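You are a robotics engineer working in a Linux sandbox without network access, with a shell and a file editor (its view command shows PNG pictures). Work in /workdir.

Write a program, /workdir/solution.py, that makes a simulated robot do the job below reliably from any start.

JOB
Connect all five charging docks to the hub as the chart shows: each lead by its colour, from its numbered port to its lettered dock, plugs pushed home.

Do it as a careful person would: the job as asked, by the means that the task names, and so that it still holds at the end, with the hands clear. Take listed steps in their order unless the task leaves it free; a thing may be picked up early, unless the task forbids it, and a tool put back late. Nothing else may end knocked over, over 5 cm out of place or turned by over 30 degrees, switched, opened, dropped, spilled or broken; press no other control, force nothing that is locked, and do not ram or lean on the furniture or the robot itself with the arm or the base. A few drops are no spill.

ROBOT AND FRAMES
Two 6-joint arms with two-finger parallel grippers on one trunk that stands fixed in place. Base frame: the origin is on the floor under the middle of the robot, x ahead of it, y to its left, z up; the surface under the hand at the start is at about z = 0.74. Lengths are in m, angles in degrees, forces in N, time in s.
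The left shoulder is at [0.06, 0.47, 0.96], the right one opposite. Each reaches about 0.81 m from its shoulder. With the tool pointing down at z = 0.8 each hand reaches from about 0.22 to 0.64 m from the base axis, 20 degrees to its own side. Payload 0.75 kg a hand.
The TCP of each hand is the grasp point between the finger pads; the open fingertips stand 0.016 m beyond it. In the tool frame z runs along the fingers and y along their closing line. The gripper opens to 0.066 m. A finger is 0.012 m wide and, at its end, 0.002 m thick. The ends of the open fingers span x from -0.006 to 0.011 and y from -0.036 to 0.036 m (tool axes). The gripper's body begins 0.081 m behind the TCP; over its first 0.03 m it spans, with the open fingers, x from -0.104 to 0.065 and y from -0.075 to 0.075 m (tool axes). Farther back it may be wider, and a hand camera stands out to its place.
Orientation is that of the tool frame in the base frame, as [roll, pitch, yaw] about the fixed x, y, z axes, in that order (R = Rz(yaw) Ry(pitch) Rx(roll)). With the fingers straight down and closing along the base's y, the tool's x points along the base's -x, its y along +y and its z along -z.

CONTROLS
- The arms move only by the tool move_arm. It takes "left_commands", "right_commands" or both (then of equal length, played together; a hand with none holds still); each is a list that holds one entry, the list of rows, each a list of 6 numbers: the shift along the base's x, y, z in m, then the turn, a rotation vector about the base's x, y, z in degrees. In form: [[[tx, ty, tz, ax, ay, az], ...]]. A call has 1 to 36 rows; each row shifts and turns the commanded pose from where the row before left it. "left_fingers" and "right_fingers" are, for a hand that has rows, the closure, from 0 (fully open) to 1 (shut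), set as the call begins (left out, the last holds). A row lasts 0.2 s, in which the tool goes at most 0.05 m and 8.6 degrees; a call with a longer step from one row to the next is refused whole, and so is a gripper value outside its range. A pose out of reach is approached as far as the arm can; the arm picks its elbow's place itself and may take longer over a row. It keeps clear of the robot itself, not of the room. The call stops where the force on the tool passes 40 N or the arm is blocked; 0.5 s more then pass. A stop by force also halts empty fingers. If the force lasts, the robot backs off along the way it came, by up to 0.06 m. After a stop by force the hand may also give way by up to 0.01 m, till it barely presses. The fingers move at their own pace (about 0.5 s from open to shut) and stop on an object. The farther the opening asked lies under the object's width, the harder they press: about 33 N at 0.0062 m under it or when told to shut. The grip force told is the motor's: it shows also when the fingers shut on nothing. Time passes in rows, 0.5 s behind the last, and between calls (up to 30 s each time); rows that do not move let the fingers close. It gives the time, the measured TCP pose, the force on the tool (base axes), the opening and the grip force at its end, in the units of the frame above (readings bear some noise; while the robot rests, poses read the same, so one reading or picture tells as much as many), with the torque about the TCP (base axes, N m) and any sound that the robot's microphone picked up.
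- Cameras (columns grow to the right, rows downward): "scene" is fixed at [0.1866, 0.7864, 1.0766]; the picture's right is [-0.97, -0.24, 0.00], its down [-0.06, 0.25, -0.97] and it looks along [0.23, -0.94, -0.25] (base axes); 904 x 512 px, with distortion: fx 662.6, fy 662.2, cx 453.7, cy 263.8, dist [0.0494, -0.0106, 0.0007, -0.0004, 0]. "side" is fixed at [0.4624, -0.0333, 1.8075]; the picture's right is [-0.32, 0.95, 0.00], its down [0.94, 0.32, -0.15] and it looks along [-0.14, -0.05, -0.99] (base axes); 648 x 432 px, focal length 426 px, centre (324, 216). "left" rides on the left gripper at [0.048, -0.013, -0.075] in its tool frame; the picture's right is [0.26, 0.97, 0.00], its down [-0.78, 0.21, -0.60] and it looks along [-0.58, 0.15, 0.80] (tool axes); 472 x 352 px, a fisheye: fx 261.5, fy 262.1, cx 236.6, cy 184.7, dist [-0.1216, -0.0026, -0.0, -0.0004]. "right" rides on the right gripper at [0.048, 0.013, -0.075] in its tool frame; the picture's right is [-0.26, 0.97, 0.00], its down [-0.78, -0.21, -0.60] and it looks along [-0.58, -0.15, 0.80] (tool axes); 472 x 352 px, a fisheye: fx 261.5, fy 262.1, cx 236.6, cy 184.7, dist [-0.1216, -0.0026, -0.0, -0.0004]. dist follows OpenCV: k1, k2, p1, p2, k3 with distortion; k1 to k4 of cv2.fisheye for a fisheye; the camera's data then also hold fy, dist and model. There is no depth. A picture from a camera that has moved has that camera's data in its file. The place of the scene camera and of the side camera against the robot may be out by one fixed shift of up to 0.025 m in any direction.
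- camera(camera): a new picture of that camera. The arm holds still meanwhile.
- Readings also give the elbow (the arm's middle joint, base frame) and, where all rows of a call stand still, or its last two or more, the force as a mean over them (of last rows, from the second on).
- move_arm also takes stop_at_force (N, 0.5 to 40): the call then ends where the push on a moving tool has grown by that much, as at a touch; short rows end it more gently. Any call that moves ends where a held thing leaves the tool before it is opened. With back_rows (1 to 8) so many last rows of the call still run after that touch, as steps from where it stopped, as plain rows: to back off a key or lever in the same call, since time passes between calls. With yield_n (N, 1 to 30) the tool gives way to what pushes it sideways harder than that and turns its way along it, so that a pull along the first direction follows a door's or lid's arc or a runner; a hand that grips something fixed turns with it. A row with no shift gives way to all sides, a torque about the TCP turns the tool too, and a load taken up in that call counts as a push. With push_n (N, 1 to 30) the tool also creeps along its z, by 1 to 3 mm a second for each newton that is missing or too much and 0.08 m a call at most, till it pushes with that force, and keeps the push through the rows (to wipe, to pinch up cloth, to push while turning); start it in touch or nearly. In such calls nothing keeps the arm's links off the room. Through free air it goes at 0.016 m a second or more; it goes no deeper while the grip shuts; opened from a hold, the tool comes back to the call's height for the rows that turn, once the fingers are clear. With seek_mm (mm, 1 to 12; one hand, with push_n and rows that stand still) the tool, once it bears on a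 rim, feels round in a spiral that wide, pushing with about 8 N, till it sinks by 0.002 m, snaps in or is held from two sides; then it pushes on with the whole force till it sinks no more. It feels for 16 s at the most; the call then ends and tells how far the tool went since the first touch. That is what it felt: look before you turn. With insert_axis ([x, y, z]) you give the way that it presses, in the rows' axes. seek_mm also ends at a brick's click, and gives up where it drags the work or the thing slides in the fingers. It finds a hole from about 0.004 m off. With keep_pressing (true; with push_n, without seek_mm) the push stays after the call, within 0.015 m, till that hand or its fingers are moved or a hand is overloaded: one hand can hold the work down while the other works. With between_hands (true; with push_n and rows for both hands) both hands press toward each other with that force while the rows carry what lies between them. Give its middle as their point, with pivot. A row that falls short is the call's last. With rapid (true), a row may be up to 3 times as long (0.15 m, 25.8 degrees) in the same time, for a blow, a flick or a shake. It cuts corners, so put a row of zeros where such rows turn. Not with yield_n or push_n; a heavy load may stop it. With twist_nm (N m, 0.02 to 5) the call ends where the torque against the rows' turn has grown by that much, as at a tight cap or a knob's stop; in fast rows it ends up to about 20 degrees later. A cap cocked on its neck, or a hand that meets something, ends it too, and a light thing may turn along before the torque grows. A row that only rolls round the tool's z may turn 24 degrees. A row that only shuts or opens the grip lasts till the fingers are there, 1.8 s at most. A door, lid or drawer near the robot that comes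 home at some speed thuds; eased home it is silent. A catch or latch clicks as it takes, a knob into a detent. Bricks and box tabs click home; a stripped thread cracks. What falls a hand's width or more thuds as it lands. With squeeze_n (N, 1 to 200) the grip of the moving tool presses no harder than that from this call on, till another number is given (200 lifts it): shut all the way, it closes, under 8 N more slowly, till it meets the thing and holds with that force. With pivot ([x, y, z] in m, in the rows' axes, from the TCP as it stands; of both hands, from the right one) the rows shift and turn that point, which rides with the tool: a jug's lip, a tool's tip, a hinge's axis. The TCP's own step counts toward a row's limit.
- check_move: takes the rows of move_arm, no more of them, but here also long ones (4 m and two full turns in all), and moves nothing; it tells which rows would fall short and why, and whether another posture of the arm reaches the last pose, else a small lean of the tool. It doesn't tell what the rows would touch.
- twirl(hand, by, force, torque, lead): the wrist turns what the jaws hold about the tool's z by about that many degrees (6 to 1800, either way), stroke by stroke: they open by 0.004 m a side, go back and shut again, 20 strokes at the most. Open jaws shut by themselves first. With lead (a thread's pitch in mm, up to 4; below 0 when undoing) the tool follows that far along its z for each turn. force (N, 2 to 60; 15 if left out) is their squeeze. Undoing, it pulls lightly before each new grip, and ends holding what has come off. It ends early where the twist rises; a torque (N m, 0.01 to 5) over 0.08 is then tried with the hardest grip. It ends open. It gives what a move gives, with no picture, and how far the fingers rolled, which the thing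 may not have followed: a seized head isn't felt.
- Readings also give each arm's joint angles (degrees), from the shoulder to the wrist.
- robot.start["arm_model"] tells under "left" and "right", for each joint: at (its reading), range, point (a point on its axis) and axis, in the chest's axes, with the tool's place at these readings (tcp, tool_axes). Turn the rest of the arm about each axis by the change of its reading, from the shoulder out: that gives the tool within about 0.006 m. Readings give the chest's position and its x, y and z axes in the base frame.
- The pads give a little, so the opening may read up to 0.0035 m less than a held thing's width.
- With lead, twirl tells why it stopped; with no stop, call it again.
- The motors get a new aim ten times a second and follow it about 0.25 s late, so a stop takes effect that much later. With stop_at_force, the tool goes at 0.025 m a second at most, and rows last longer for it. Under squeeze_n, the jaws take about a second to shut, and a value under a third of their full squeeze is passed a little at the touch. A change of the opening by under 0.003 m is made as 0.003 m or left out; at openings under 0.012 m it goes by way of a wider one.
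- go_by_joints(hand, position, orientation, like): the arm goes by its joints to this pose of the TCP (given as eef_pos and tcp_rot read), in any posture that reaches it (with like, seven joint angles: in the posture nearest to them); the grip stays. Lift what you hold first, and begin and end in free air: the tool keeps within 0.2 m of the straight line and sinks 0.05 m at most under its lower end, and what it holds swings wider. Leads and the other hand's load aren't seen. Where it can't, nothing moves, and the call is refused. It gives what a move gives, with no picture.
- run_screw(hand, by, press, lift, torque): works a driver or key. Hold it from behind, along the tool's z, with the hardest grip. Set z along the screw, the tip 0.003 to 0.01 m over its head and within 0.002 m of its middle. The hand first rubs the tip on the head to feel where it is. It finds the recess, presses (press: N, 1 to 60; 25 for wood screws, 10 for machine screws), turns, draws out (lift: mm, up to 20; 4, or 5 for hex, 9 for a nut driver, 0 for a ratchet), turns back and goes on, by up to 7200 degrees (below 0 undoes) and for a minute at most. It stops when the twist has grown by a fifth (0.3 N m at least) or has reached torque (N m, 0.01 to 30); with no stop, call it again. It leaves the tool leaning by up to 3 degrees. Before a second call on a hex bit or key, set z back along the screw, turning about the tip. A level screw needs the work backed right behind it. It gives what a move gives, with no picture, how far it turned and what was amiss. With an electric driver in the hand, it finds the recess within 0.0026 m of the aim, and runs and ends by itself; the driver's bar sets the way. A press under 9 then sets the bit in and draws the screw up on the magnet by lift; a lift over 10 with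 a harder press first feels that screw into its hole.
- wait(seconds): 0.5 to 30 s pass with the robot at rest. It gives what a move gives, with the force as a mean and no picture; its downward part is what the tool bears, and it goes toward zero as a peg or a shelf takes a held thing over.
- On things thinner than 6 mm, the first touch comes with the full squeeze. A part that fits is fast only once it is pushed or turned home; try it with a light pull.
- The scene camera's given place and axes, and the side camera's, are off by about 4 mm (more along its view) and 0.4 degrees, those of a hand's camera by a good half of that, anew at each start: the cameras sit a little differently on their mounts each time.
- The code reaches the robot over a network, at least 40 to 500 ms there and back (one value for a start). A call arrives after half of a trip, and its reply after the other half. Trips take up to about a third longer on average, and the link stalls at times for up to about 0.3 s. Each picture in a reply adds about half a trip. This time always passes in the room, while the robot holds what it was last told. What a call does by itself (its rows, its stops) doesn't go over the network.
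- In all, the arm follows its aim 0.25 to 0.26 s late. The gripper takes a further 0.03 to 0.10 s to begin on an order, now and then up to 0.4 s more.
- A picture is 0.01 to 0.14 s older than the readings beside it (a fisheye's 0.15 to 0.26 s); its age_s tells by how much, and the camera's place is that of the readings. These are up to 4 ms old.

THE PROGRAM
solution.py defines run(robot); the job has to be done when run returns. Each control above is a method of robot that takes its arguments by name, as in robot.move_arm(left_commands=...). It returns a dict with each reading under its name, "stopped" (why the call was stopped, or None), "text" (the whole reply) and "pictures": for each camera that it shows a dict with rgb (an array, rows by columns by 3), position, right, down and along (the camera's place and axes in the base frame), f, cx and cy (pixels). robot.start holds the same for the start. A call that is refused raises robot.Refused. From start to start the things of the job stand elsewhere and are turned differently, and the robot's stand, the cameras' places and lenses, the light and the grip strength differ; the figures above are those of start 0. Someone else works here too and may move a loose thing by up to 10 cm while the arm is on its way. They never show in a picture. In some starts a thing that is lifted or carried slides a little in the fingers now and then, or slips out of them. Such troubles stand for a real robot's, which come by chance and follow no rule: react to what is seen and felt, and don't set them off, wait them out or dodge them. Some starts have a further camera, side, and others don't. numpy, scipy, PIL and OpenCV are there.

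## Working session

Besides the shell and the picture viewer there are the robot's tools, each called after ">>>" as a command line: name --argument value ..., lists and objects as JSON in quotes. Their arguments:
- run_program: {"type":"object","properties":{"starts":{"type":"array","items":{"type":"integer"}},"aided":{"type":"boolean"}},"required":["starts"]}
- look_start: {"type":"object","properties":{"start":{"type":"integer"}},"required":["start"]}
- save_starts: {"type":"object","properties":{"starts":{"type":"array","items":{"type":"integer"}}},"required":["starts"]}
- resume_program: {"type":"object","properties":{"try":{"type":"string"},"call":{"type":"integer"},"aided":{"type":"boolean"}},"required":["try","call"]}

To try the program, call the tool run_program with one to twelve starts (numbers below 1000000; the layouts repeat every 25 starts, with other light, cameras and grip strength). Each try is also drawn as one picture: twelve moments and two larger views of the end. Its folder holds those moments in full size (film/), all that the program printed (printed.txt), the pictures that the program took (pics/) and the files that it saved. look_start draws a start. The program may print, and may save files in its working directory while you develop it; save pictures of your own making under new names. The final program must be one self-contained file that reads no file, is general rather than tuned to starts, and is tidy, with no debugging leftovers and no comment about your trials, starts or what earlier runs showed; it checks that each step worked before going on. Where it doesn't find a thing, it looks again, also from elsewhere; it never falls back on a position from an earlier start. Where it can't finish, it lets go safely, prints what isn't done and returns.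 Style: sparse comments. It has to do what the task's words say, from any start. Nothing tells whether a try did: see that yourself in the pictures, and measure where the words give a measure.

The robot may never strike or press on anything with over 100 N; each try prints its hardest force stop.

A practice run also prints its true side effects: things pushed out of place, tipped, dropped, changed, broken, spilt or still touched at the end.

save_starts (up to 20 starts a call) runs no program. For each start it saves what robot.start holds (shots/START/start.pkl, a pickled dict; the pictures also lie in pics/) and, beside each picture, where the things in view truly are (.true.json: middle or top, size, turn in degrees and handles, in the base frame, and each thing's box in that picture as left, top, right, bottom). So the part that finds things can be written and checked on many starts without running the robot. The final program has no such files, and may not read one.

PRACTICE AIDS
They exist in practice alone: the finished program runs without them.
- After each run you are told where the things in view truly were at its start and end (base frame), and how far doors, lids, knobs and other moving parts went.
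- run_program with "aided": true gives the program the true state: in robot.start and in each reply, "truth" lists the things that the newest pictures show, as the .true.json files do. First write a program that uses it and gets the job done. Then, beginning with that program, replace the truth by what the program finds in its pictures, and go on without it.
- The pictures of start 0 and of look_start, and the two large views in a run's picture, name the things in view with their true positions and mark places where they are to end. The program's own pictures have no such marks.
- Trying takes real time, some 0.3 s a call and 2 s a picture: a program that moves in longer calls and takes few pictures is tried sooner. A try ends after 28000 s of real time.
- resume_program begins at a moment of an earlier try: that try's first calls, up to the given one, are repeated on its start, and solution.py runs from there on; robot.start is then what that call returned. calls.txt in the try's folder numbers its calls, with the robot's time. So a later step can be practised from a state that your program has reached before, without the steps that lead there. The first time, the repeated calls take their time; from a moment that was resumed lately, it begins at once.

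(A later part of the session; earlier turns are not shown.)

```bash
cd /workdir; cat src/c_view.py src/d_bench.py
```

```text
# ---------------------------------------------------------------- pictures

# One finger in the tool frame (mm), y counted from its pad.
TIP_NEAR, TIP_FAR, TIP_OUTER = np.array([[7.8, 0, 15.8], [-1.7, 0.1, 15.8], [7.8, 2.7, 15.8]])
NECK, HEEL = np.array([[18.4, 25.3, -36.7], [-25.7, 6.6, -51.6]])
FINGER = [
    [TIP_NEAR, TIP_FAR, TIP_OUTER, TIP_FAR + 2 * Y, NECK, HEEL, (18, 4.5, -36.7), (-27, 26, -51.6), (-27, 7, -57),
     (17, 26, -56.5)],
    [(18 + 7.5 * np.cos(t), y, -46.5 + 10 * np.sin(t)) for t in np.radians([-90, -55, -20, 15, 50, 90]) for y in (6, 27)],
    [(x, y, z) for x in (-27, 17.5) for y in (7, 27) for z in (-55, -90)]]

EDGE = np.dtype([("point", float, 3), ("tangent", float, 3), ("bright", float, 3), ("faces", float, (2, 3)),
                 ("radius", float), ("line", bool), ("part", int)])


def straight_edge(start, end, count, bright, faces=0, radius=0, line=False):
    """Samples of a step toward the bright side, or of a thin light line."""
    edges = np.zeros(count, EDGE)
    span = np.subtract(end, start)
    edges["point"] = start + np.outer((np.arange(count) + 1) / (count + 1), span)
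    edges["tangent"], edges["bright"], edges["faces"] = unit(span), bright, faces
    edges["radius"], edges["line"] = radius, line
    return edges


def sample(image, uv):
    uv = np.asarray(uv, np.float32)
    flat = uv.reshape(-1, 2)
    padded = np.resize(flat, (-(-len(flat) // 1024) + 1, 1024, 2)) if len(flat) else np.zeros((1, 1, 2), np.float32)
    values = cv2.remap(image, padded, None, cv2.INTER_LINEAR)
    return values.reshape(-1, *image.shape[2:])[:len(flat)].reshape(uv.shape[:-1] + image.shape[2:])


def blur(image, sigma):
    return cv2.GaussianBlur(image, (0, 0), sigma)


def across(uv, normal, reach):
    """Pixel positions on short lines across edges, three side by side."""
    steps = np.arange(-reach - 4, reach + 4.01, 0.25)
    tangent = normal[:, ::-1] * [1, -1]
    lines = uv[:, None] + steps[:, None] * normal[:, None]
    return steps, lines + np.array([-0.8, 0, 0.8])[:, None, None, None] * tangent[:, None]


def peak(steps, response, reach):
    """Offset and height of the best nearby peak on each line."""
    steps, response = steps[16:-16], response[:, 16:-16]
    crest = (response[:, 1:-1] >= response[:, :-2]) & (response[:, 1:-1] >= response[:, 2:])
    best = (crest * (response * np.exp(-0.5 * (steps / reach) ** 2))[:, 1:-1]).argmax(1)
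    rows = np.arange(len(best))
    before, top, after = (response[rows, best + k] for k in range(3))
    fine = np.clip(0.5 * (before - after) / (before - 2 * top + after - 1e-9), -1, 1)
    return steps[best + 1] + 0.25 * fine, np.maximum(top, 0) * crest[rows, best]


def robust(residual, scale):
    return 1 / (1 + (residual / scale) ** 2) ** 2


def picture_pose(picture):
    return from_axes(picture["position"], [picture["right"], picture["down"], picture["along"]])


class View:
    """A fisheye picture and the pose of its camera."""
    FIELD = 62 * DEG

    def __init__(self, picture, pose):
        self.rgb, self.pose = picture["rgb"].astype(np.float32), pose
        self.focal, self.centre = np.array([picture["f"], picture["fy"]]), np.array([picture["cx"], picture["cy"]])
        self.distortion = np.r_[picture["dist"][3::-1], 1]
        self.arm, self.q, self.tracked, self.fit = None, None, False, 0
        self.grey = 16 * np.sqrt(self.rgb[..., 0])
        self.free = np.zeros(self.grey.shape, np.float32)
        rim = self.pixels(np.array([np.sin(self.FIELD), 0, np.cos(self.FIELD)]))[0] - self.centre[0]
        cv2.circle(self.free, self.centre.round().astype(int), int(rim), 1, -1)
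        self.free[:3] = self.free[-3:] = self.free[:, :3] = self.free[:, -3:] = 0

    @property
    def eye(self):
        return self.pose[:3, 3]

    def pixels(self, local):
        radius = np.hypot(local[..., 0], local[..., 1]) + 1e-12
        angle = np.minimum(np.arctan2(radius, local[..., 2]), 1.45)
        return local[..., :2] * (angle * np.polyval(self.distortion, angle ** 2) / radius)[..., None] * self.focal + self.centre

    def project(self, points):
        return self.pixels((points - self.eye) @ self.pose[:3, :3])

    def shows(self, points):
        return sample(self.free, self.project(points)) > 0.99

    def outline(self, corners):
        """The silhouette of a convex body, as a ring of its corners."""
        rays = unit(corners - self.eye)
        middle = unit(rays.mean(0))
        plane = np.linalg.svd(middle[None])[2][1:]
        flat = (rays / (rays @ middle)[:, None]) @ plane.T
        return corners[cv2.convexHull(flat.astype(np.float32), returnPoints=False)[:, 0]]

    def cover(self, bodies, margin=0):
        """The pixels that these convex bodies take up."""
        mask = np.zeros(self.grey.shape, np.uint8)
        for corners in bodies:
            ring = self.outline(corners)
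            dense = ring[:, None] + np.linspace(0, 1, 10)[:, None] * (np.roll(ring, -1, 0) - ring)[:, None]
            if (unit(dense - self.eye) @ self.pose[:3, 2]).max() > np.cos(self.FIELD):
                cv2.fillPoly(mask, [(16 * self.project(dense.reshape(-1, 3))).astype(np.int32)], 1, shift=4)
        return cv2.dilate(mask, cv2.getStructuringElement(cv2.MORPH_ELLIPSE, (2 * margin + 1,) * 2)) > 0

    def normals(self, points, tangents, toward):
        uv = self.project(points)
        normal = unit(self.project(points + 1e-4 * tangents) - uv)[:, ::-1] * [1, -1]
        side = ((self.project(points + 1e-4 * toward) - uv) * normal).sum(1)
        return uv, np.where(side[:, None] < 0, -normal, normal)

    def match(self, edges, reach):
        """Where the edges really are: pixel, normal and weight for each."""
        uv, normal = self.normals(edges["point"], edges["tangent"], edges["bright"])
        steps, lines = across(uv, normal, reach)
        profile = sample(self.grey, lines).mean(0)
        response = np.where(edges["line"][:, None], -16 * gaussian_filter1d(profile, 3, order=2),
                            4 * gaussian_filter1d(profile, 2.5, order=1))
        offset, height = peak(steps, response, reach)
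        return uv + offset[:, None] * normal, normal, np.minimum(height / 4, 1) ** 2

    def misfit(self, points, target, normal):
        """Residuals along the normals in pixels, and their gradients by the points."""
        uv = self.project(points)
        gradient = np.stack([((self.project(points + 1e-5 * axis) - uv) * normal).sum(1) for axis in (X, Y, Z)], 1)
        return ((uv - target) * normal).sum(1), gradient / 1e-5

    def slopes(self, sigma):
        """Brightness gradients of capped length, spread over sigma pixels."""
        smooth = blur(self.grey, 1.0)
        gradient = np.dstack([cv2.Sobel(smooth, cv2.CV_32F, 1, 0), cv2.Sobel(smooth, cv2.CV_32F, 0, 1)]) / 8
        return blur(gradient * (self.free / np.maximum(np.linalg.norm(gradient, axis=2), 4))[..., None], sigma)


def on_fingers(points, width):
    points = np.array(points) * MM + Y * width / 2
    return [points, points * [1, -1, 1]]


def fingers(tool, width):
    return [transform(tool, side) for hull in FINGER for side in on_fingers(hull, width)]


def fit_mount(picture, mount):
    """The camera's true pose on the hand, from the edges of the open fingers."""
    lines = [(TIP_OUTER, 0.25 * TIP_OUTER + 0.75 * NECK, 14, (1, 1, 0.5)),
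             (TIP_FAR, 0.2 * TIP_FAR + 0.8 * HEEL, 20, (-1, -1, 0.2)), (TIP_NEAR, TIP_FAR, 3, (0, -1, 1))]
    edges = np.concatenate([straight_edge(*ends, count, np.multiply(bright, (1, sign, 1)))
                            for *line, count, bright in lines for ends, sign in zip(on_fingers(line, Arm.OPEN), (1, -1))])
    view, change = View(picture, mount), np.zeros(6)
    shifts = np.mgrid[-11:12, -11:12, -10:11:2].reshape(3, -1).T * MM
    normal = view.normals(edges["point"], edges["tangent"], edges["bright"])[1]
    scores = (sample(view.slopes(2), view.project(edges["point"] - shifts[:, None])) * normal).sum((1, 2))
    change[:3] = shifts[scores.argmax()]
    view.pose = twisted(mount, change)
    prior = np.diag(np.r_[np.full(3, 4 * MM), np.full(3, 0.25 * DEG)] ** -2)
    for reach in (6, 4, 3, 2, 2):
        target, normal, weight = view.match(edges, reach)
        for _ in range(2):
            residual, gradient = view.misfit(edges["point"], target, normal)
            jacobian = np.c_[-gradient, np.cross(gradient, edges["point"] - view.eye)]
            weighted = jacobian.T * weight * robust(residual, 0.6 * reach) * 2
            change -= np.linalg.solve(weighted @ jacobian + prior, weighted @ residual + prior @ change)
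            view.pose = twisted(mount, change)
    return view.pose


# ---------------------------------------------------------------- hub and docks

def box(low, high):
    return np.array([(x, y, z) for x in (low[0], high[0]) for y in (low[1], high[1]) for z in (low[2], high[2])])


def box_edges(low, high, polarity):
    edges, ends = [], np.array([low, high])
    for along in range(3):
        first, second = (along + 1) % 3, (along + 2) % 3
        for i, j in np.ndindex(2, 2):
            line = ends.copy()
            line[:, first], line[:, second] = ends[i, first], ends[j, second]
            faces = np.eye(3)[[first, second]] * [[2 * i - 1], [2 * j - 1]]
            count = int((high[along] - low[along]) / (5 * MM))
            edges.append(straight_edge(*line, count, -polarity * faces.sum(0), faces))
    return edges


class Hub:
    """The hub's shape, from the foot of its front's middle."""
    LOW, HIGH = np.array([[0, -97, 0], [74, 97, 55]]) * MM
    SOCKETS = np.array([(0, 36 * k, 32.1) for k in (2, 1, 0, -1, -2)]) * MM
    BODIES = [box(LOW, HIGH)]
    LABELS, LABEL_PLACES = "12345", [((20.5, 0, 22.9), X, 26), ((0, 0, 14), Z, 13.2)]
    KIND = "flat"

    @classmethod
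    def edges(cls):
        edges = box_edges(cls.LOW, cls.HIGH, -1)
        for socket in cls.SOCKETS:
            corners = socket + np.array([(0, 1, 1), (0, 1, -1), (0, -1, -1), (0, -1, 1)]) * (0, 6.9 * MM, 3.1 * MM)
            edges += [straight_edge(corners[k - 1], corners[k], 3 if k % 2 else 5, 0, -X, line=True) for k in range(4)]
        return np.concatenate(edges)


class Dock:
    """A dock's shape with its battery, from the foot of its front's middle."""
    LOW, HIGH = np.array([[0, -25.6, 0], [63.3, 25.6, 50.2]]) * MM
    SOCKETS = np.array([(0, 0, 32.4)]) * MM
    BODIES = [box(LOW, HIGH), box((40, -7, 50), (54, 7, 100)) * MM]
    LABELS, LABEL_PLACES = "ABCDE", [((18.5, 0, 17.8), X, 23), ((0, 0, -21.1), Z, 14.6)]
    KIND = "round"

    @classmethod
    def edges(cls):
        edges = box_edges(cls.LOW, cls.HIGH, 1)
        for angle in np.arange(12) * 30 * DEG:
            outward = rot(angle * X) @ Y
            point, tangent = cls.SOCKETS[0] + 2.9 * MM * outward, np.cross(X, outward) * MM
            edges.append(straight_edge(point - tangent, point + tangent, 1, outward, -X))
        battery = np.array([(47, 0, 58), (47, 0, 98)]) * MM
        return np.concatenate(edges + [straight_edge(*battery, 5, side, 0, 7 * MM) for side in (Y, -Y)])


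class Bench:
    """A Kalman filter over where the hub and docks stand and how each hand's true pose differs from its reading.

    For each arm it holds joint offsets, flex under gravity, a shift of the base and a part that changes with posture.
    """
    OFFSETS, FLEX, BASE, LOCAL = slice(0, 6), slice(6, 9), slice(9, 12), slice(12, 18)
    SPREAD = np.r_[np.radians([1.5, 1.5, 2, 3, 3, 3.5, 0.7, 0.7, 0.7]), np.full(3, 3 * MM),
                   np.radians([0.2, 0.25, 0.3, 0.5, 0.5, 0.5])]
    SIZE = len(SPREAD)

    def __init__(self, arms):
        self.first = {arm: k * self.SIZE for k, arm in enumerate(arms)}
        self.state, self.cov = np.zeros(2 * self.SIZE), np.diag(np.tile(self.SPREAD, 2) ** 2)
        self.last_q = {arm: arm.q for arm in arms}
        self.parts, self.edges = [], np.zeros(0, EDGE)

    def places(self, state=None):
        flat = (self.state if state is None else state)[2 * self.SIZE:].reshape(-1, 2)
        return np.c_[flat, np.full(len(flat), TABLE)]

    def front(self):
        return self.places()[:, 0].min()

    def bodies(self):
        return [body + place for part, place in zip(self.parts, self.places()) for body in part.BODIES]

    def tool(self, arm, q, state=None):
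        """The tool's true pose at the read joint angles, and its Jacobian by the arm's part of the state."""
        own = (self.state if state is None else state)[self.first[arm]:][:self.SIZE]
        flex = np.zeros((6, 3))
        flex[[1, 2, 4], [0, 1, 2]] = arm.chain.forward(q)[1][2, [1, 2, 4]] / [0.4, 0.4, 0.15]
        pose, jacobian = arm.chain.forward(q + own[self.OFFSETS] + flex @ own[self.FLEX] + own[self.LOCAL])
        return shifted(pose, own[self.BASE]), np.c_[jacobian, jacobian @ flex, np.eye(6, 3), jacobian]

    def true(self, arm):
        return self.tool(arm, arm.q)[0]

    def reading_for(self, arm, pose):
        """What the arm reads when its tool truly has this pose."""
        q = arm.chain.solve(pose, arm.rest)
        for _ in range(3):
            reading = twisted(arm.chain.forward(q)[0], twist(self.tool(arm, q)[0], pose))
            q = arm.chain.solve(reading, q)
        return reading

    def camera(self, view, state):
        """Sets the view's pose; gives the Jacobian of that pose by the state."""
        tool, by_own = self.tool(view.arm, view.q, state)
        view.pose = tool @ view.arm.mount
        jacobian = np.zeros((6, len(state)))
        by_own[:3] += np.cross(by_own[3:].T, view.eye - tool[:3, 3]).T
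        jacobian[:, self.first[view.arm]:][:, :self.SIZE] = by_own
        return jacobian

    def advance(self, view):
        """Lets the posture-bound part of the error fade with the way that the arm has come."""
        kept = np.exp(-np.linalg.norm(view.q - self.last_q[view.arm]) / 1.2 - 0.015)
        self.last_q[view.arm] = view.q
        local = np.arange(self.SIZE)[self.LOCAL] + self.first[view.arm]
        self.state[local] *= kept
        self.cov[local] *= kept
        self.cov[:, local] *= kept
        self.cov[local, local] += (1 - kept ** 2) * self.SPREAD[self.LOCAL] ** 2
        self.camera(view, self.state)

    def visible(self, view, edges, places):
        """The edges in sight, as they lie in the room."""
        edges = edges.copy()
        edges["point"] += places[edges["part"]]
        sight = unit(view.eye - edges["point"])
        sideways = unit(edges["bright"] - sight * (sight * edges["bright"]).sum(1, keepdims=True)) * [1, 1, 0]
        edges["point"] += edges["radius"][:, None] * unit(sideways)
        facing = (edges["faces"] @ sight[..., None])[..., 0]
        on_face = (edges["faces"][:, 0] == edges["faces"][:, 1]).all(1)
        seen = np.where(on_face, facing[:, 0] > 0.3, (facing.prod(1) < 0) & (facing.max(1) > 0.15))
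        seen = (seen | (edges["radius"] > 0)) & view.shows(edges["point"])
        for part, place in zip(self.parts, places):
            hits = (np.array([part.LOW + MM, part.HIGH - MM])[:, None] + place - edges["point"]) / (sight + 1e-12)
            seen &= hits.min(0).max(1) > np.minimum(hits.max(0).min(1), np.where(hits.max(0).min(1) > 0, 9, -9))
        return edges[seen]

    def guesses(self, view, count, tries):
        """States drawn from the filter's belief whose edges fall best on the picture's gradients."""
        by_state = self.camera(view, self.state)
        edges = self.visible(view, self.edges[~self.edges["line"]], self.places())
        if len(edges) < 6:
            return []
        edges = edges[::len(edges) // 150 + 1]
        normal = view.normals(edges["point"], edges["tangent"], edges["bright"])[1]
        root, random = np.linalg.cholesky(self.cov), np.random.default_rng(0)
        draws = 1.3 * random.standard_normal((tries, len(self.state)))
        for sigma, keep in ((4, 40), (2.5, 40), (1.5, 0)):
            changes = draws @ root.T
            twists, shifts = changes @ by_state.T, changes[:, 2 * self.SIZE:].reshape(len(draws), -1, 2)
            points = edges["point"] - view.eye - twists[:, None, :3]
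            points[..., :2] += shifts[:, edges["part"]]
            uv = view.pixels(points @ (Rotation.from_rotvec(twists[:, 3:]).as_matrix() @ view.pose[:3, :3]))
            order = np.argsort(-(sample(view.slopes(sigma), uv) * normal).sum((1, 2)))
            if keep:
                jitter = min(0.6, sigma / np.sqrt(uv.var(0).mean()))
                draws = np.repeat(draws[order[:keep]], 25, 0)
                draws += jitter * random.standard_normal(draws.shape) * (np.arange(len(draws)) % 25 > 0)[:, None]
        chosen = []
        for index in order:
            if len(chosen) < count and all(np.abs(uv[index] - uv[other]).mean() > 2.5 for other in chosen):
                chosen.append(index)
        return list(self.state + changes[chosen])

    def align(self, view, state, reaches):
        """Fits the state to the edges near it; gives its score, the state, its information and the edges' weights."""
        prior = np.linalg.inv(self.cov)
        for reach in reaches:
            self.camera(view, state)
            start = self.places(state)
            edges = self.visible(view, self.edges, start)
            if len(edges) < 6:
                return -np.inf, state, prior, edges, np.zeros(len(edges))
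            target, normal, strength = view.match(edges, reach)
            for _ in range(3):
                by_state = self.camera(view, state)
                points = edges["point"] + (self.places(state) - start)[edges["part"]]
                residual, gradient = view.misfit(points, target, normal)
                jacobian = np.c_[-gradient, np.cross(gradient, points - view.eye)] @ by_state
                for axis in range(2):
                    jacobian[np.arange(len(edges)), 2 * self.SIZE + 2 * edges["part"] + axis] = gradient[:, axis]
                weight = strength * robust(residual, 0.6 * reach)
                information = prior + (jacobian.T * weight) @ jacobian
                state = state - np.linalg.solve(information, jacobian.T @ (weight * residual) + prior @ (state - self.state))
        return weight.sum() - 0.5 * (state - self.state) @ prior @ (state - self.state), state, information, edges, weight

    def track(self, view, count=3, tries=1000, needed=0.3):
        """Corrects the filter and the view's pose by the picture, if enough of the newest part or of all fits."""
        starts = [self.state] + (self.guesses(view, count, tries) if count else [])
        fits = [self.align(view, state, (5, 3, 2, 1.5)) for state in starts]
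        score, state, information, edges, weight = max(fits, key=lambda fit: fit[0])
        view.fit = score / max(len(edges), 1)
        if score > 8 and view.fit > needed:
            self.state, self.cov = state, np.linalg.inv((information + information.T) / 2)
            view.tracked = True
        self.camera(view, self.state)
        return view.tracked

    def add(self, part, place, spread):
        edges = part.edges()
        edges["part"] = len(self.parts)
        self.parts, self.edges = self.parts + [part], np.concatenate([self.edges, edges])
        self.state, self.cov = np.r_[self.state, place[:2]], np.pad(self.cov, (0, 2))
        self.cov[-2:, -2:] = np.diag(np.square(spread))

    def find_hub(self, view):
        before = self.parts, self.edges, self.state, self.cov
        ahead = view.eye + 0.28 * unit(view.pose[:3, 2] * [1, 1, 0])
        self.add(Hub, ahead, (0.03, 0.08))
        if not self.track(view, 8, 12000, 0.45):
            self.parts, self.edges, self.state, self.cov = before

    def find_docks(self, view):
        """Looks along the hub's row for docks that are not known yet."""
        grid = np.mgrid[-0.03:0.031:0.005, -0.55:0.55:0.003, 0:1].reshape(3, -1).T + self.places()[0]
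        edges = Dock.edges()
        points = grid[:, None] + edges["point"] + edges["radius"][:, None] * edges["bright"]
        facing = np.einsum("gei,eki->gek", view.eye - points, edges["faces"])
        uv, normal = view.normals(points.reshape(-1, 3), *(np.tile(edges[key], (len(grid), 1)) for key in ("tangent", "bright")))
        agreement = (sample(view.slopes(1.5), uv) * normal).sum(1).reshape(len(grid), -1)
        frontal = np.abs(grid[:, 1] - view.eye[1]) < 0.8 * (grid[:, 0] - view.eye[0])
        scores = (agreement * (facing.prod(2) <= 0)).sum(1) * view.shows(grid + Dock.SOCKETS[0]) * frontal
        for _ in range(7):
            for part, place in zip(self.parts, self.places()):
                scores[np.abs(grid[:, 1] - place[1]) < part.HIGH[1] + 1.2 * Dock.HIGH[1]] = 0
            best = scores.argmax()
            if len(self.parts) > len(Dock.LABELS) or scores[best] < 4:
                return
            scores[np.abs(grid[:, 1] - grid[best, 1]) < 0.012] = 0
            before = self.parts, self.edges, self.state, self.cov
            self.add(Dock, grid[best], (0.008, 0.005))
            *_, state, information, seen, weight = self.align(view, self.state, (4, 3, 2, 1.5))
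            own = seen["part"] == len(self.parts) - 1
            hole = own & (seen["faces"] == -X).all((1, 2))
            labels = label_scores(view, Dock, self.places(state)[-1] + Dock.SOCKETS[0])
            if own.sum() > 30 and weight[own].mean() > 0.35 and weight[hole].sum() > 5 and any(
                    fit.max() > 0.55 for fit, _ in labels):
                self.state = np.r_[self.state[:-2], state[-2:]]
            else:
                self.parts, self.edges, self.state, self.cov = before
            self.camera(view, self.state)
```

```bash
cd /workdir; cat src/e_plugs.py src/f_read.py
```

```text
# ---------------------------------------------------------------- plugs

# Tints as log(red / green), log(blue / green), against the table's.
TINTS = {"red": (1.18, -0.17), "yellow": (0.31, -1.35), "green": (-0.72, -0.52), "blue": (-0.39, 0.53),
         "white": (0.09, -0.1)}


def turned(*rings):
    """A body of revolution about x, from (x, radius) in mm."""
    angles = np.arange(20) * 18 * DEG
    return np.array([(x, r * np.cos(a), r * np.sin(a)) for x, r in rings for a in angles]) * MM


class Shape:
    """A plug, from the middle of its grip; its tip points along x."""

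    def __init__(self, grip, tip, width, height):
        self.grip, self.tip, self.width, self.lift = grip, X * tip * MM, width * MM, height * MM / 2
        self.bodies = [grip, turned((-14, 4.5), (-24, 3.2))]
        self.stub = turned((-24, 2), (-38, 2))

    def lying(self, x, y, yaw):
        return frame((x, y, TABLE + self.lift), rot(yaw * Z))


ROUNDING = 1.5 * unit(np.array([step for step in np.ndindex(3, 3, 3) if step != (1, 1, 1)]) - 1.0)
SHAPES = {"flat": Shape((box((-12.5, -7, -3.5), (12.5, 7, 3.5))[:, None] + ROUNDING).reshape(-1, 3) * MM, 23, 17, 10),
          "round": Shape(turned((-14, 5.2), (-13, 5.7), (-8, 6), (8, 6), (13, 5.7), (14, 5.2)), 24, 12, 12)}


def tint(rgb, neutral):
    level = np.log((rgb + 5) / (neutral + 5))
    return level[..., ::2] - level[..., 1:2]


def likeness(rgb, neutral, colour):
    """How surely, from 0 to 1, pixels have a lead's colour."""
    shade, wanted = tint(rgb, neutral), np.array(TINTS[colour], np.float32)
    share, size = shade @ wanted / (wanted @ wanted), np.linalg.norm(shade, axis=-1)
    lit = ramp(rgb.max(-1) / neutral.max(), 0.2, 0.32)
    if colour == "white":
        return ramp(share, 0.2, 0.55) * ramp(size, 0.42, 0.3) * ramp(rgb[..., 1] / neutral[1], 0.33, 0.45)
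    return ramp(share, 0.22, 0.5) * ramp(share * np.linalg.norm(wanted) / (size + 1e-6), 0.82, 0.92) * lit


class Sighting:
    def __init__(self, colour, kind, pose, score, detail):
        self.colour, self.kind, self.pose, self.score, self.detail = colour, kind, pose, score, detail

    @property
    def place(self):
        return self.pose[:3, 3]

    @property
    def trust(self):
        return (self.score - 0.45) * min(self.detail, 5)


class Plan:
    """A view of the table before the row, redrawn from above at the height of lying plugs, a millimetre to a pixel."""
    CORNER = np.array([0.15, -0.62, TABLE + 5.5 * MM])
    GRID = np.moveaxis(np.mgrid[:450, :1240, :1][..., 0], 0, -1) * MM + CORNER

    def __init__(self, view, front, standing):
        self.view = view
        uv = view.project(self.GRID)
        rgb = sample(view.rgb, uv)
        distance = np.linalg.norm(self.GRID - view.eye, axis=-1)
        self.detail = np.float32((view.eye[2] - TABLE) ** 0.5 / distance ** 1.5)
        self.valid = sample(view.free * ~view.cover(standing, 1), uv) > 0.99
        self.valid &= (self.detail > 1.5) & (view.eye[2] - TABLE > 0.25 * distance) & (self.GRID[..., 0] < front + 0.01)
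        bare = rgb[self.valid & (self.GRID[..., 0] > 0.24) & (np.abs(self.GRID[..., 1]) < 0.45)]
        self.neutral = np.median(bare[::7], axis=0) if len(bare) > 1500 else None
        self.colours = {colour: np.zeros(self.valid.shape, np.float32) for colour in TINTS}
        if self.neutral is None:
            self.valid[:] = False
            return
        for colour, layer in self.colours.items():
            layer[self.valid] = likeness(rgb[self.valid], self.neutral, colour)
        level = np.where(self.valid, rgb[..., 0], self.neutral[0]).astype(np.uint8)
        fringes = cv2.dilate(np.maximum(self.colours["red"], self.colours["yellow"]), np.ones((7, 7)))
        self.colours["white"] *= ramp(level / (cv2.medianBlur(level, 55) + 1.0), 0.88, 1.08) * ramp(fringes, 0.5, 0.1)

    @classmethod
    def cells(cls, points):
        return (np.asarray(points)[..., 1::-1] - cls.CORNER[1::-1]) / MM

    def at(self, layer, points):
        return sample(np.float32(layer), self.cells(points))

    def overlooks(self, sighting):
        """Whether a plug would show here at least as well as it did."""
        ring = transform(sighting.pose, box((-36, -12, 0), (20, 12, 0)) * MM)
        return self.at(self.valid, ring).min() > 0.99 and self.at(self.detail, sighting.place) > min(3.5, sighting.detail)

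    def stencils(self, shape, pose, half, shaded):
        """Where a plug at this pose shows, with or without its shaded side, and a band round it."""
        whole, lit = np.zeros((2, 6 * half + 3, 6 * half + 3), np.uint8)
        for body in shape.bodies + [shape.stub]:
            rays = transform(pose, body) - self.view.eye
            hits = self.view.eye + rays * (self.CORNER[2] - self.view.eye[2]) / rays[:, 2:]
            corners = np.int32(3 * (self.cells(hits) - self.cells(pose[:3, 3]) + half) + 1.5)
            cv2.fillConvexPoly(whole, cv2.convexHull(corners), 1)
            cv2.fillConvexPoly(lit, cv2.convexHull(corners[shaded | (body[:, 2] > 0.4 * body[:, 2].max())]), 1)
        band = cv2.dilate(whole, np.ones((37, 37))) - whole
        return [cv2.resize(np.float32(mask), (2 * half + 1,) * 2, interpolation=cv2.INTER_AREA) for mask in (lit, band)]

    def plugs(self, colour):
        """The plugs of a colour that lie in sight, surest first."""
        half, slack, layer, found = 46, 10, self.colours[colour], []
        hidden = np.max([~self.valid] + [other for other in self.colours.values() if other is not layer], axis=0)
        evidence = np.pad(np.maximum(layer, 0.4 * hidden), half + slack, constant_values=0.4)
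        thickness = blur(layer, 7) * (blur(layer, 3) > 0.7)
        cable = cv2.dilate(layer, np.ones((3, 3)))
        yaws = np.arange(0, 360, 4) * DEG
        rays = np.c_[np.cos(yaws), np.sin(yaws), 0 * yaws][:, None] * np.arange(16, 37)[:, None] * -MM
        for _ in range(5):
            row, column = np.unravel_index(thickness.argmax(), thickness.shape)
            if thickness[row, column] < 0.35:
                break
            cv2.circle(thickness, (int(column), int(row)), 20, 0, -1)
            window = evidence[row:, column:][:2 * (half + slack) + 1, :2 * (half + slack) + 1]

            def trial(kind, yaw):
                pose = SHAPES[kind].lying(*self.GRID[row, column, :2], yaw)
                lit, band = self.stencils(SHAPES[kind], pose, half, colour != "white")
                inside, outside = (cv2.matchTemplate(window, mask, cv2.TM_CCORR) for mask in (lit, band))
                scores = inside / (lit.sum() + outside)
                step = np.array(np.unravel_index(scores.argmax(), scores.shape)) - slack
                return Sighting(colour, kind, shifted(pose, np.r_[step, 0] * MM), scores.max(), self.detail[row, column])

            tails = self.at(cable, self.GRID[row, column] + rays).mean(1)
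            if tails.max() > 0.45:
                rough = [max((trial(kind, yaws[tails.argmax()] + turn * DEG) for turn in range(-24, 25, 8)),
                             key=lambda s: s.score) for kind in SHAPES]
                found.append(max((trial(s.kind, heading(s.pose) + turn * DEG) for s in rough for turn in (-3, 0, 3)),
                                 key=lambda s: s.score))
        found = sorted((s for s in found if s.score > 0.55), key=lambda s: -s.score)
        return [s for k, s in enumerate(found) if all(np.linalg.norm(s.place - t.place) > 16 * MM for t in found[:k])]


def contour(view, shape, pose):
    """Points on the plug's silhouette, with their tangents and outward directions."""
    bodies, pieces = [transform(pose, body) for body in shape.bodies + [shape.stub]], []
    for index, body in enumerate(bodies[:-1]):
        ring = view.outline(body)
        ring = np.vstack([ring, ring[:1]])
        way = np.r_[0, np.cumsum(np.linalg.norm(np.diff(view.project(ring), axis=0), axis=1))]
        marks = np.linspace(0, way[-1], int(np.clip(way[-1] / 3, 12, 60)), endpoint=False)
        points, ahead = (np.stack([np.interp(marks + k, way, ring[:, axis], period=way[-1]) for axis in range(3)], 1)
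                         for k in (0, 0.5))
        clear = view.free * ~view.cover(bodies[:index] + bodies[index + 1:], 2)
        sight = unit(points - view.eye)
        outward = sight - unit(body.mean(0) - view.eye)
        pieces.append(np.stack([points, unit(ahead - points), outward])[:, sample(clear, view.project(points)) > 0.99])
    return np.concatenate(pieces, 1)


def fit_plug(view, neutral, colour, kind, expected, spread, start=None):
    """Fits a plug's pose to its silhouette; spread is the doubt along and about its own axes.

    Gives the pose and the share of the silhouette that fits.
    """
    pose, prior, share = expected if start is None else start, np.diag(np.asarray(spread) ** -2.0), 0
    soft = 16 * np.sqrt(view.rgb)
    for reach in (7, 5, 3, 2, 2):
        points, tangents, outward = contour(view, SHAPES[kind], pose)
        if len(points) < 12:
            return expected, 0
        uv, normal = view.normals(points, tangents, outward)
        steps, lines = across(uv, normal, reach)
        profile = sample(soft, lines).mean(0)
        own = likeness((profile / 16) ** 2, neutral, colour)
        beyond = 1 - np.roll(own, -9, 1)
        if colour == "white":
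            beyond = np.maximum(beyond, 0.7 * ramp(np.roll(profile, 9, 1) / (np.roll(profile, -9, 1) + 1), 1.05, 1.2)[..., 0])
        change = 4 * np.linalg.norm(gaussian_filter1d(profile, 2.5, axis=1, order=1), axis=2)
        offset, height = peak(steps, change * gaussian_filter1d(np.roll(own, 9, 1) * beyond, 3), reach)
        target, local = uv + offset[:, None] * normal, transform(inverse(pose), points)
        for _ in range(3):
            residual, gradient = view.misfit(transform(pose, local), target, normal)
            gradient = gradient @ pose[:3, :3]
            jacobian = np.c_[gradient, np.cross(local, gradient)]
            weight = np.minimum(height / 5, 1) ** 2 * robust(residual, 0.7 * reach)
            away = twist(np.eye(4), inverse(expected) @ pose)
            step = -np.linalg.solve((jacobian.T * weight) @ jacobian + prior, jacobian.T @ (weight * residual) + prior @ away)
            pose = pose @ twisted(np.eye(4), step)
        share = weight.mean()
    return pose, share


# ---------------------------------------------------------------- labels and chart

GLYPH = 20


def glyph_stencil(char, height):
    canvas = np.zeros((160, 160), np.uint8)
    cv2.putText(canvas, char, (30, 120), cv2.FONT_HERSHEY_SIMPLEX, 4, 255, 15)
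    left, top, wide, high = cv2.boundingRect(canvas)
    size = round(height * (0.7 if char.isdigit() and char != "1" else 1.1 * wide / high)), height
    stencil = cv2.resize(canvas[top:top + high, left:left + wide], size, interpolation=cv2.INTER_AREA)
    return blur(np.pad(stencil, ((2, 2), (2 + (height - size[0]) // 2,) * 2)).astype(np.float32), 1)


def glyph_scores(patch, alphabet):
    """How well each character fits a patch; digits are light on dark, letters dark on light."""
    patch = np.float32(patch if alphabet.isdigit() else -patch)
    return np.array([max(cv2.matchTemplate(patch, glyph_stencil(char, GLYPH + change), cv2.TM_CCOEFF_NORMED).max()
                         for change in (-2, 0, 2)) for char in alphabet])


PATCH = np.moveaxis(np.mgrid[-16:17, -16:17], 0, -1) / GLYPH


def label_scores(view, part, socket):
    """The scores of the label on top of and on the front of a socket, where in sight, each with its weight."""
    results = []
    for (place, up, height), face in zip(part.LABEL_PLACES, (Z, -X)):
        centre = socket + np.array(place) * MM
        points = centre - height * MM * (PATCH[..., :1] * up + PATCH[..., 1:] * Y)
        sight = view.eye - centre
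        rows = height * MM * view.focal[0] * (sight @ face) / (sight @ sight)
        if rows > 6 and view.shows(points[3:-3, 5:-5]).all():
            results.append((glyph_scores(sample(view.grey, view.project(points)), part.LABELS), min(rows, 15)))
    return results


def assignment(scores):
    """The best one-to-one choice of a column for each row, or None unless it is clearly the best."""
    rows, columns = linear_sum_assignment(scores, maximize=True)
    chosen = scores[rows, columns]
    swaps = chosen[:, None] + chosen - scores[:, columns] - scores[:, columns].T + np.eye(len(rows))
    return columns if np.sort(chosen)[1] > 0.45 and swaps.min() > 0.08 else None


def chart_bars(view, depth):
    """The view redrawn on an upright plane, and the two ends of each coloured bar in it."""
    z, y = np.mgrid[1.1:0.76:-MM, 0.6:-0.6:-MM]
    uv = view.project(np.dstack([np.full(y.shape, depth), y, z]))
    rgb, valid = sample(view.rgb, uv), sample(view.free, uv) > 0.99
    neutral, bars = np.median(rgb[valid][::11], axis=0), {}
    for colour in ("red", "yellow", "green", "blue"):
        mask = np.uint8((likeness(rgb, neutral, colour) > 0.9) & valid)
        count, labels, stats, _ = cv2.connectedComponentsWithStats(mask)
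        long = [k for k in range(1, count) if stats[k, 2] > 100 and 4 < stats[k, 4] / stats[k, 2] < 20]
        if long:
            points = np.argwhere(labels == max(long, key=lambda k: stats[k, 4]))[:, ::-1]
            middle = points.mean(0)
            way = np.linalg.svd(points - middle, full_matrices=False)[2][0]
            way *= np.sign(way[0])
            bars[colour] = middle + np.outer(np.percentile((points - middle) @ way, [0.5, 99.5]), way)
    return rgb, bars


def read_chart(view, depth):
    """For each colour the port's number and the dock's letter, or None if this view does not tell."""
    rgb, bars = chart_bars(view, depth)
    if len(bars) < 4:
        return None
    pitch, length, readings = 31, 200, []
    for white in range(5):
        colours = sorted(bars, key=lambda colour: bars[colour][:, 1].mean())
        colours.insert(white, "white")
        seen = np.concatenate([bars[colour] for colour in colours if colour in bars])
        drawn = np.array([(50.0 + u, pitch * (row + 1)) for row in range(5) if row != white for u in (0, length)])
        warp = cv2.findHomography(seen, drawn)[0]
        if warp is None or np.abs(cv2.perspectiveTransform(seen[None], warp)[0] - drawn).max() > 2.5:
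            continue
        sheet = cv2.warpPerspective(np.sqrt(rgb.mean(2)), warp, (length + 100, 6 * pitch))
        tables = [np.array([glyph_scores(cv2.getRectSubPix(sheet, (31, 29), (column, pitch * (row + 1))), part.LABELS)
                            for row in range(5)]) for part, column in ((Hub, 33), (Dock, length + 70))]
        ports, docks = map(assignment, tables)
        if ports is not None and docks is not None:
            readings.append({colour: (Hub.LABELS[port], Dock.LABELS[dock]) for colour, port, dock in zip(colours, ports, docks)})
    return readings[0] if len(readings) == 1 else None
```

```bash
cd /workdir; cat src/g_place.py src/h_hand.py
```

```text
# ---------------------------------------------------------------- what is where

TRAVEL = 8.6 * MM


class Plug:
    def __init__(self, colour, kind):
        self.colour, self.kind, self.shape = colour, kind, SHAPES[kind]
        self.partner = self.part = self.offset = self.label = self.seen = None
        self.home, self.failures = False, 0

    def __str__(self):
        return f"the {self.colour} lead's {self.kind} plug"


def hull_points(corners, count):
    """Points along all lines between the corners."""
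    shares = np.linspace(0, 1, count)[:, None]
    return np.concatenate([a + shares * (b - a) for k, a in enumerate(corners) for b in corners[:k]])


class Workplace:
    """Keeps track of the hub, the docks, the plugs and the cables, and moves the arms between them."""
    CRUISE = 0.815
    BODY = np.mgrid[-104:66:13, -75:76:12.5, -81:-112:-30].reshape(3, -1).T * MM

    def __init__(self, robot):
        self.arms = [Arm(robot, side) for side in ("left", "right")]
        self.bench = Bench(self.arms)
        self.plugs = [Plug(colour, kind) for colour in TINTS for kind in SHAPES]
        for index, plug in enumerate(self.plugs):
            plug.partner = self.plugs[index ^ 1]
        self.cables = {colour: np.zeros(Plan.GRID.shape[:2], np.float32) for colour in TINTS}
        self.neutral, self.unseen, self.parked = {}, set(self.arms), set()

    def socket(self, plug):
        return self.bench.places()[plug.part] + plug.offset

    def seated(self, plug, depth=TRAVEL):
        """The plug's pose with its tip that deep in its socket."""
        return frame(self.socket(plug) + depth * X - plug.shape.tip)

    def standing(self):
        return self.bench.bodies() + [transform(self.seated(plug), body) for plug in self.plugs if plug.home
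                                      for body in plug.shape.bodies]

    def clearance(self, tool, width):
        """The hand's distance from the hub, the docks, the plugs in them and the chart behind."""
        points = np.concatenate([transform(tool, self.BODY)] + [hull_points(side, 8) for side in fingers(tool, width)[:2]])
        outside = [np.maximum(np.maximum(body.min(0) - points, points - body.max(0)), 0) for body in self.standing()]
        return min(np.linalg.norm(outside, axis=2).min(), self.bench.front() + 0.11 - points[:, 0].max())

    def reaches(self, arm, *poses):
        """Whether the arm can truly take these poses, without its wrist winding past its end."""
        return all(arm.chain.stretch(pose) < Chain.REACH + 0.02 and arm.sign * facing(pose) < 105 * DEG
                   and arm.chain.leeway(self.bench.reading_for(arm, pose), arm.rest) > 0 for pose in poses)

    def move(self, arm, *poses, **options):
        self.parked.discard(arm)
        arm.move(*[self.bench.reading_for(arm, pose) for pose in poses], **options)

    def travel(self, arm, pose, opening=None):
        """Goes to a pose over everything that lies on the table, with the other arm out of the way."""
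        for other in self.arms:
            if other is not arm and other not in self.parked:
                self.park(other)
        self.fly(arm, pose, opening)

    def fly(self, arm, pose, opening=None):
        now, way = self.bench.true(arm), []
        change = twist(now, pose)
        if np.linalg.norm(change[:2]) > 0.03 or np.linalg.norm(change[3:]) > 15 * DEG:
            way = [shifted(end, (min(0, self.bench.front() - 0.06 - end[0, 3]) if self.bench.parts else 0, 0,
                                 max(0, self.CRUISE - end[2, 3]))) for end in (now, pose)]
            if np.linalg.norm(change[3:]) > 100 * DEG:
                way.insert(1, tool_pose((way[0][:3, 3] + way[1][:3, 3]) / 2, 0, 20 * DEG))
            way = [end for end in way if min(np.linalg.norm(twist(end, other)[:3]) for other in (now, pose)) > 3 * MM]
        self.move(arm, *way, pose, opening=opening, still=1)

    def park(self, arm):
        self.fly(arm, tool_pose((0.33, 0.38 * arm.sign, 0.98), 0, 5 * DEG), Arm.OPEN)
        self.parked.add(arm)

    def look(self, arm, held=None):
        """A picture that corrects the hand's pose; held is what hides part of it, in the tool's frame."""
        view = arm.view()
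        self.bench.advance(view)
        free = view.free
        if held:
            view.free = free * ~view.cover([transform(self.bench.true(arm), body) for body in held], 3)
        if not self.bench.parts:
            self.bench.find_hub(view)
        else:
            self.bench.track(view, tries=4000 if arm in self.unseen else 1000)
        if view.tracked:
            self.unseen.discard(arm)
        view.free = free
        keep(self, view)  # dev
        return view

    def chart_table(self, view, held=None):
        """Notes the cables that a view shows, and gives its plan."""
        plan = Plan(view, self.bench.front(), self.standing())
        if plan.neutral is not None:
            self.neutral[view.arm] = plan.neutral
        clear = plan.valid & (plan.detail > 2.2)
        for colour, layer in plan.colours.items():
            if colour != held:
                self.cables[colour][clear] = layer[clear]
        return plan

    def note_plugs(self, plan):
        for colour in TINTS:
            loose = [plug for plug in self.plugs if plug.colour == colour and not plug.home]
            known = plan.plugs(colour) if loose else []
            for old in [plug.seen for plug in loose if plug.seen]:
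                same = [new for new in known if np.linalg.norm(new.place - old.place) < 0.02]
                if same and same[0].trust < 0.7 * old.trust and not plan.overlooks(old):
                    known[known.index(same[0])] = old
                elif not same and not plan.overlooks(old):
                    known.append(Sighting(colour, old.kind, old.pose, old.score, 0.97 * old.detail))
            for plug in loose:
                plug.seen = None
            for sighting in sorted(known, key=lambda s: -s.trust)[:len(loose)]:
                plug = min((plug for plug in loose if not plug.seen), key=lambda plug: plug.kind != sighting.kind)
                plug.seen = sighting

    def scan(self, arm, pose, opening=None):
        self.travel(arm, pose, opening)
        view = self.look(arm)
        plan = self.chart_table(view)
        self.note_plugs(plan)
        return plan

    def clutter(self, plug, lying, low, high):
        """Square millimetres of other leads in a patch beside or under a lying plug."""
        points = transform(lying, np.mgrid[low[0]:high[0], low[1]:high[1], :1].reshape(3, -1).T * MM)
        cells = Plan.cells(points)
        return np.max([sample(layer, cells) for colour, layer in self.cables.items() if colour != plug.colour], axis=0).sum()

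    def survey(self):
        """Finds the hub and the docks, reads their labels and the chart, and gives each plug its socket."""
        for arm in self.arms:
            self.park(arm)
            arm.mount = fit_mount(arm.picture(), arm.nominal)
        labels, chart = {}, None
        for ahead, aside, rise in ((0, 0, 0), (0.03, 0.06, -0.03), (-0.02, -0.05, 0.02), (0.05, 0.12, -0.05)):
            for arm in self.arms:
                for x, y, z, pitch in ((0.33, 0.06, 0.93, 35), (0.38, 0.05, 0.95, 70), (0.31, 0.05, 0.93, 20),
                                       (0.33, 0.22, 0.93, 25), (0.33, 0.38, 0.93, 20)):
                    if pitch > 60 and (chart or not self.bench.parts):
                        continue
                    self.travel(arm, tool_pose((x + ahead, (y + aside) * arm.sign, z + rise), 0, pitch * DEG))
                    view = self.look(arm)
                    if pitch > 60:
                        chart = read_chart(view, self.bench.front() + 0.135)
                    elif view.tracked:
                        self.bench.find_docks(view)
                        self.note_labels(view, labels)
                    if pitch < 60 and arm not in self.unseen:
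                        self.note_plugs(self.chart_table(view))
            sockets = self.name_sockets(labels)
            if chart and sockets:
                for plug in self.plugs:
                    plug.label = chart[plug.colour][plug.kind == Dock.KIND]
                    plug.part, plug.offset = sockets[plug.label]
                return
        raise Trouble("the hub, the docks and the chart could not all be made out")

    def note_labels(self, view, labels):
        for index, (part, place) in enumerate(zip(self.bench.parts, self.bench.places())):
            for number, socket in enumerate(part.SOCKETS):
                labels.setdefault((index, number), []).extend(label_scores(view, part, place + socket))

    def name_sockets(self, labels):
        """For each label its part and the socket's place on that; None while that is in doubt."""
        sockets = {}
        for part in (Hub, Dock):
            keys = [key for key, seen in labels.items() if seen and self.bench.parts[key[0]] is part]
            if len(keys) < len(part.LABELS):
                return None
            names = assignment(np.array([np.average([s for s, _ in labels[key]], 0, [w for _, w in labels[key]]) for key in keys]))
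            if names is None:
                return None
            sockets.update({part.LABELS[name]: (index, part.SOCKETS[number]) for (index, number), name in zip(keys, names)})
        return sockets


# ---------------------------------------------------------------- handling one plug

PAD = np.array([3.5, 0, 10]) * MM


def grasp_pose(shape, lying, pitch):
    """The tool's pose with the pads on the middle of a lying plug and the fingertips just over the table."""
    tool = tool_pose((0, 0, 0), heading(lying), pitch)
    pad, corner = transform(tool, [PAD, TIP_NEAR * MM])
    return shifted(tool, lying[:3, 3] - (pad[0], pad[1], corner[2] + shape.lift - 0.7 * MM))


def backed(tool, back, up):
    yaw = facing(tool)
    return shifted(tool, (-back * np.cos(yaw), -back * np.sin(yaw), up))


class Errand:
    """One arm takes one plug from the table, and plugs it in or lays it down elsewhere."""
    HOVER = 0.025, 0.06
    MARGIN = 15 * MM

    def __init__(self, work, arm, plug, pitch):
        self.work, self.arm, self.plug, self.pitch = work, arm, plug, pitch
        self.bench, self.shape = work.bench, plug.shape
        self.grasp = None

    def can_take(self, lying):
        tool = grasp_pose(self.shape, lying, self.pitch)
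        return (self.work.reaches(self.arm, tool, backed(tool, *self.HOVER))
                and min(self.work.clearance(backed(tool, back, up), self.shape.width + self.MARGIN)
                        for back, up in ((0, 0), (0, 0.02), self.HOVER)) > 2 * MM)

    def can_insert(self):
        return self.work.reaches(self.arm, *[grasp_pose(self.shape, self.work.seated(self.plug, depth), self.pitch)
                                             for depth in (TRAVEL + 4 * MM, -0.03)])

    def locate(self, tool):
        """Looks at the lying plug from the given pose and gives its pose."""
        before, opening = self.plug.seen, self.shape.width + self.MARGIN
        plan = self.work.scan(self.arm, tool, opening)
        seen = self.plug.seen
        if not seen or np.linalg.norm(seen.place - before.place) > 0.025:
            raise Moved(f"{self.plug} is not where it was")
        if seen.detail < 3.5 or seen.pose is before.pose:
            self.plug.seen = None
            raise Trouble(f"{self.plug} does not show from close by")
        spread = [3 * MM, 3 * MM, 1.5 * MM, 2 * DEG, 2 * DEG, 6 * DEG]
        pose, share = fit_plug(plan.view, plan.neutral, self.plug.colour, self.plug.kind, seen.pose, spread)
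        note("  locate", seen.kind, f"score {seen.score:.2f} det {seen.detail:.1f} share {share:.2f} fit {plan.view.fit:.2f}", pose[:3, 3] * 1000, heading(pose) / DEG, "moved", (pose[:3, 3] - before.place) * 1000)  # dev
        mark(plan.view, self.plug, pose)  # dev
        return pose if share > 0.4 else seen.pose

    def take(self):
        lying = self.plug.seen.pose
        for back, up in (self.HOVER, (0, 0.018)):
            if not self.can_take(lying):
                raise Moved(f"{self.plug} has to be taken another way")
            lying = self.locate(backed(grasp_pose(self.shape, lying, self.pitch), back, up))
        tool = grasp_pose(self.shape, lying, self.pitch)
        self.work.move(self.arm, shifted(tool, 6 * MM * Z), step=0.008)
        self.work.move(self.arm, tool, step=0.004, free=False)
        expected = inverse(self.bench.true(self.arm)) @ lying
        note("  down err", twist(tool, self.bench.true(self.arm))[:3] * 1000, "force", self.arm.force, "clutter", self.work.clutter(self.plug, lying, (-9, -18), (9, 18)))  # dev
        self.arm.grip(0)
        self.plug.seen = None
        note("  width", self.arm.width * 1000)  # dev
        if not self.holds():
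            raise Trouble(f"the grip on {self.plug} is not right")
        self.grasp = inverse(tool) @ lying
        self.grasp[[0, 2], 3] = expected[[0, 2], 3]
        self.work.move(self.arm, backed(tool, 0.004, 0.012), backed(tool, 0.02, 0.045), step=0.02, still=1)
        self.inspect()

    def holds(self):
        return abs(self.arm.width - (self.shape.width - 1.2 * MM)) < 1.4 * MM

    def inspect(self):
        """Finds by a picture how the plug sits between the fingers."""
        if not self.holds():
            raise Trouble(f"{self.plug} has slipped from the fingers")
        view = self.work.look(self.arm, [transform(self.grasp, body) for body in self.shape.bodies + [self.shape.stub]])
        tool, neutral = self.bench.true(self.arm), self.work.neutral[self.arm]
        spread = [2 * MM, 0.4 * MM, 1 * MM, 1 * DEG, 3 * DEG, 1.5 * DEG]
        pose, share = fit_plug(view, neutral, self.plug.colour, self.plug.kind, tool @ self.grasp, spread)
        change = twist(np.eye(4), inverse(tool @ self.grasp) @ pose)
        note("  inspect", f"share {share:.2f} fit {view.fit:.2f}", change[:3] * 1000, change[3:] / DEG, "width", self.arm.width * 1000)  # dev
        mark(view, self.plug, pose)  # dev
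        if share < 0.3:
            raise Trouble(f"{self.plug} does not show between the fingers")
        self.grasp = inverse(tool) @ pose
        return view

    def tool_for(self, pose):
        """The tool's pose that gives the held plug this place and direction."""
        tool = pose @ inverse(self.grasp)
        if self.plug.kind == "round":
            tool = pose @ frame(turn=rot(-np.arcsin(tool[2, 1]) * X)) @ inverse(self.grasp)
        return tool

    def tip(self, q=None):
        """Where the held plug's tip is from the mouth of its socket."""
        tool = self.bench.tool(self.arm, self.arm.q if q is None else q)[0]
        return transform(tool @ self.grasp, self.shape.tip) - self.work.socket(self.plug)

    def at(self, depth, aside=np.zeros(3)):
        return self.tool_for(shifted(self.work.seated(self.plug, depth), aside))

    def next_aim(self, misses):
        """The likeliest place of the socket, given where the tip has met the housing instead."""
        grid = np.mgrid[:1, -6:6.1:0.25, -6:6.1:0.25].reshape(3, -1).T * MM
        belief = (1 + ((grid[:, 1:] / (1.0 * MM, 1.3 * MM)) ** 2).sum(1) / 4) ** -3
        for q in misses:
            belief *= 1 - 0.95 * ramp(np.linalg.norm((grid - self.tip(q))[:, 1:], axis=1), 1.6 * MM, 0.8 * MM)
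        return grid[blur(belief.reshape(49, 49), 3).argmax()]

    def push_in(self, aside):
        """Presses ahead, gently until the tip has entered; tells whether the plug went home."""
        push = 5
        for _ in range(20):
            before = self.tip()
            entered = before[0] > 3.5 * MM
            pose = self.bench.reading_for(self.arm, self.at(before[0], before * (0, 1, 1) if entered else aside))
            ahead = self.bench.reading_for(self.arm, self.at(before[0] + 5 * MM, aside))
            way = unit(ahead[:3, 3] - self.bench.reading_for(self.arm, self.at(before[0], aside))[:3, 3])
            self.arm.press(pose, push * way)
            note("    push", push, self.tip() * 1000, self.arm.force, "SNAP" * self.arm.snapped, self.arm.stopped or "")  # dev
            if self.arm.snapped:
                return True
            if self.arm.stopped or not self.holds() or self.tip()[0] > TRAVEL + 6 * MM:
                return False
            if self.tip()[0] - before[0] < 0.5 * MM:
                push += 4
                if push > (30 if entered else 10):
                    return False
        return False

    def insert(self):
        self.work.travel(self.arm, self.at(-0.03, 5 * MM * Z))
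        self.inspect()
        misses = []
        for _ in range(10):
            aside = self.next_aim(misses)
            self.work.move(self.arm, self.at(-0.012, aside), step=0.01, still=1)
            self.inspect()
            aside = self.next_aim(misses)
            for depth in (-10, -8, -6, -4, -2.5):
                self.work.move(self.arm, self.at(depth * MM, aside))
            note("   aim", aside * 1000, "tip", self.tip() * 1000)  # dev
            for depth in (-1, 1):
                self.work.move(self.arm, self.at(depth * MM, aside), free=False)
            if self.push_in(aside):
                self.work.move(self.arm, shifted(self.bench.true(self.arm), -0.3 * MM * X), free=False)
                note("   home", self.tip() * 1000, self.arm.force)  # dev
                self.plug.home = True
                self.let_go(9 * MM)
                return
            misses.append(self.arm.q)
            self.work.move(self.arm, self.at(-0.005, self.tip() * (0, 1, 1)), step=0.004, free=False)
        raise Trouble(f"{self.plug} does not go into its socket")

    def let_go(self, margin):
        self.arm.grip(self.shape.width + margin)
        tool = self.bench.true(self.arm)
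        self.work.move(self.arm, backed(tool, 0.004, 0.016), backed(tool, 0.015, 0.035), step=0.012, free=False)
        self.grasp = None

    def lay(self, lying):
        tool = self.tool_for(lying)
        self.work.travel(self.arm, shifted(tool, 0.03 * Z))
        self.inspect()
        tool = self.tool_for(lying)
        lowest = min(transform(tool, TIP_NEAR * MM)[2], lying[2, 3] - self.shape.lift)
        self.work.move(self.arm, shifted(tool, (TABLE + MM - lowest) * Z), step=0.01, free=False)
        self.let_go(self.MARGIN)
        self.plug.seen = Sighting(self.plug.colour, self.plug.kind, lying, 0.7, 2.5)
```

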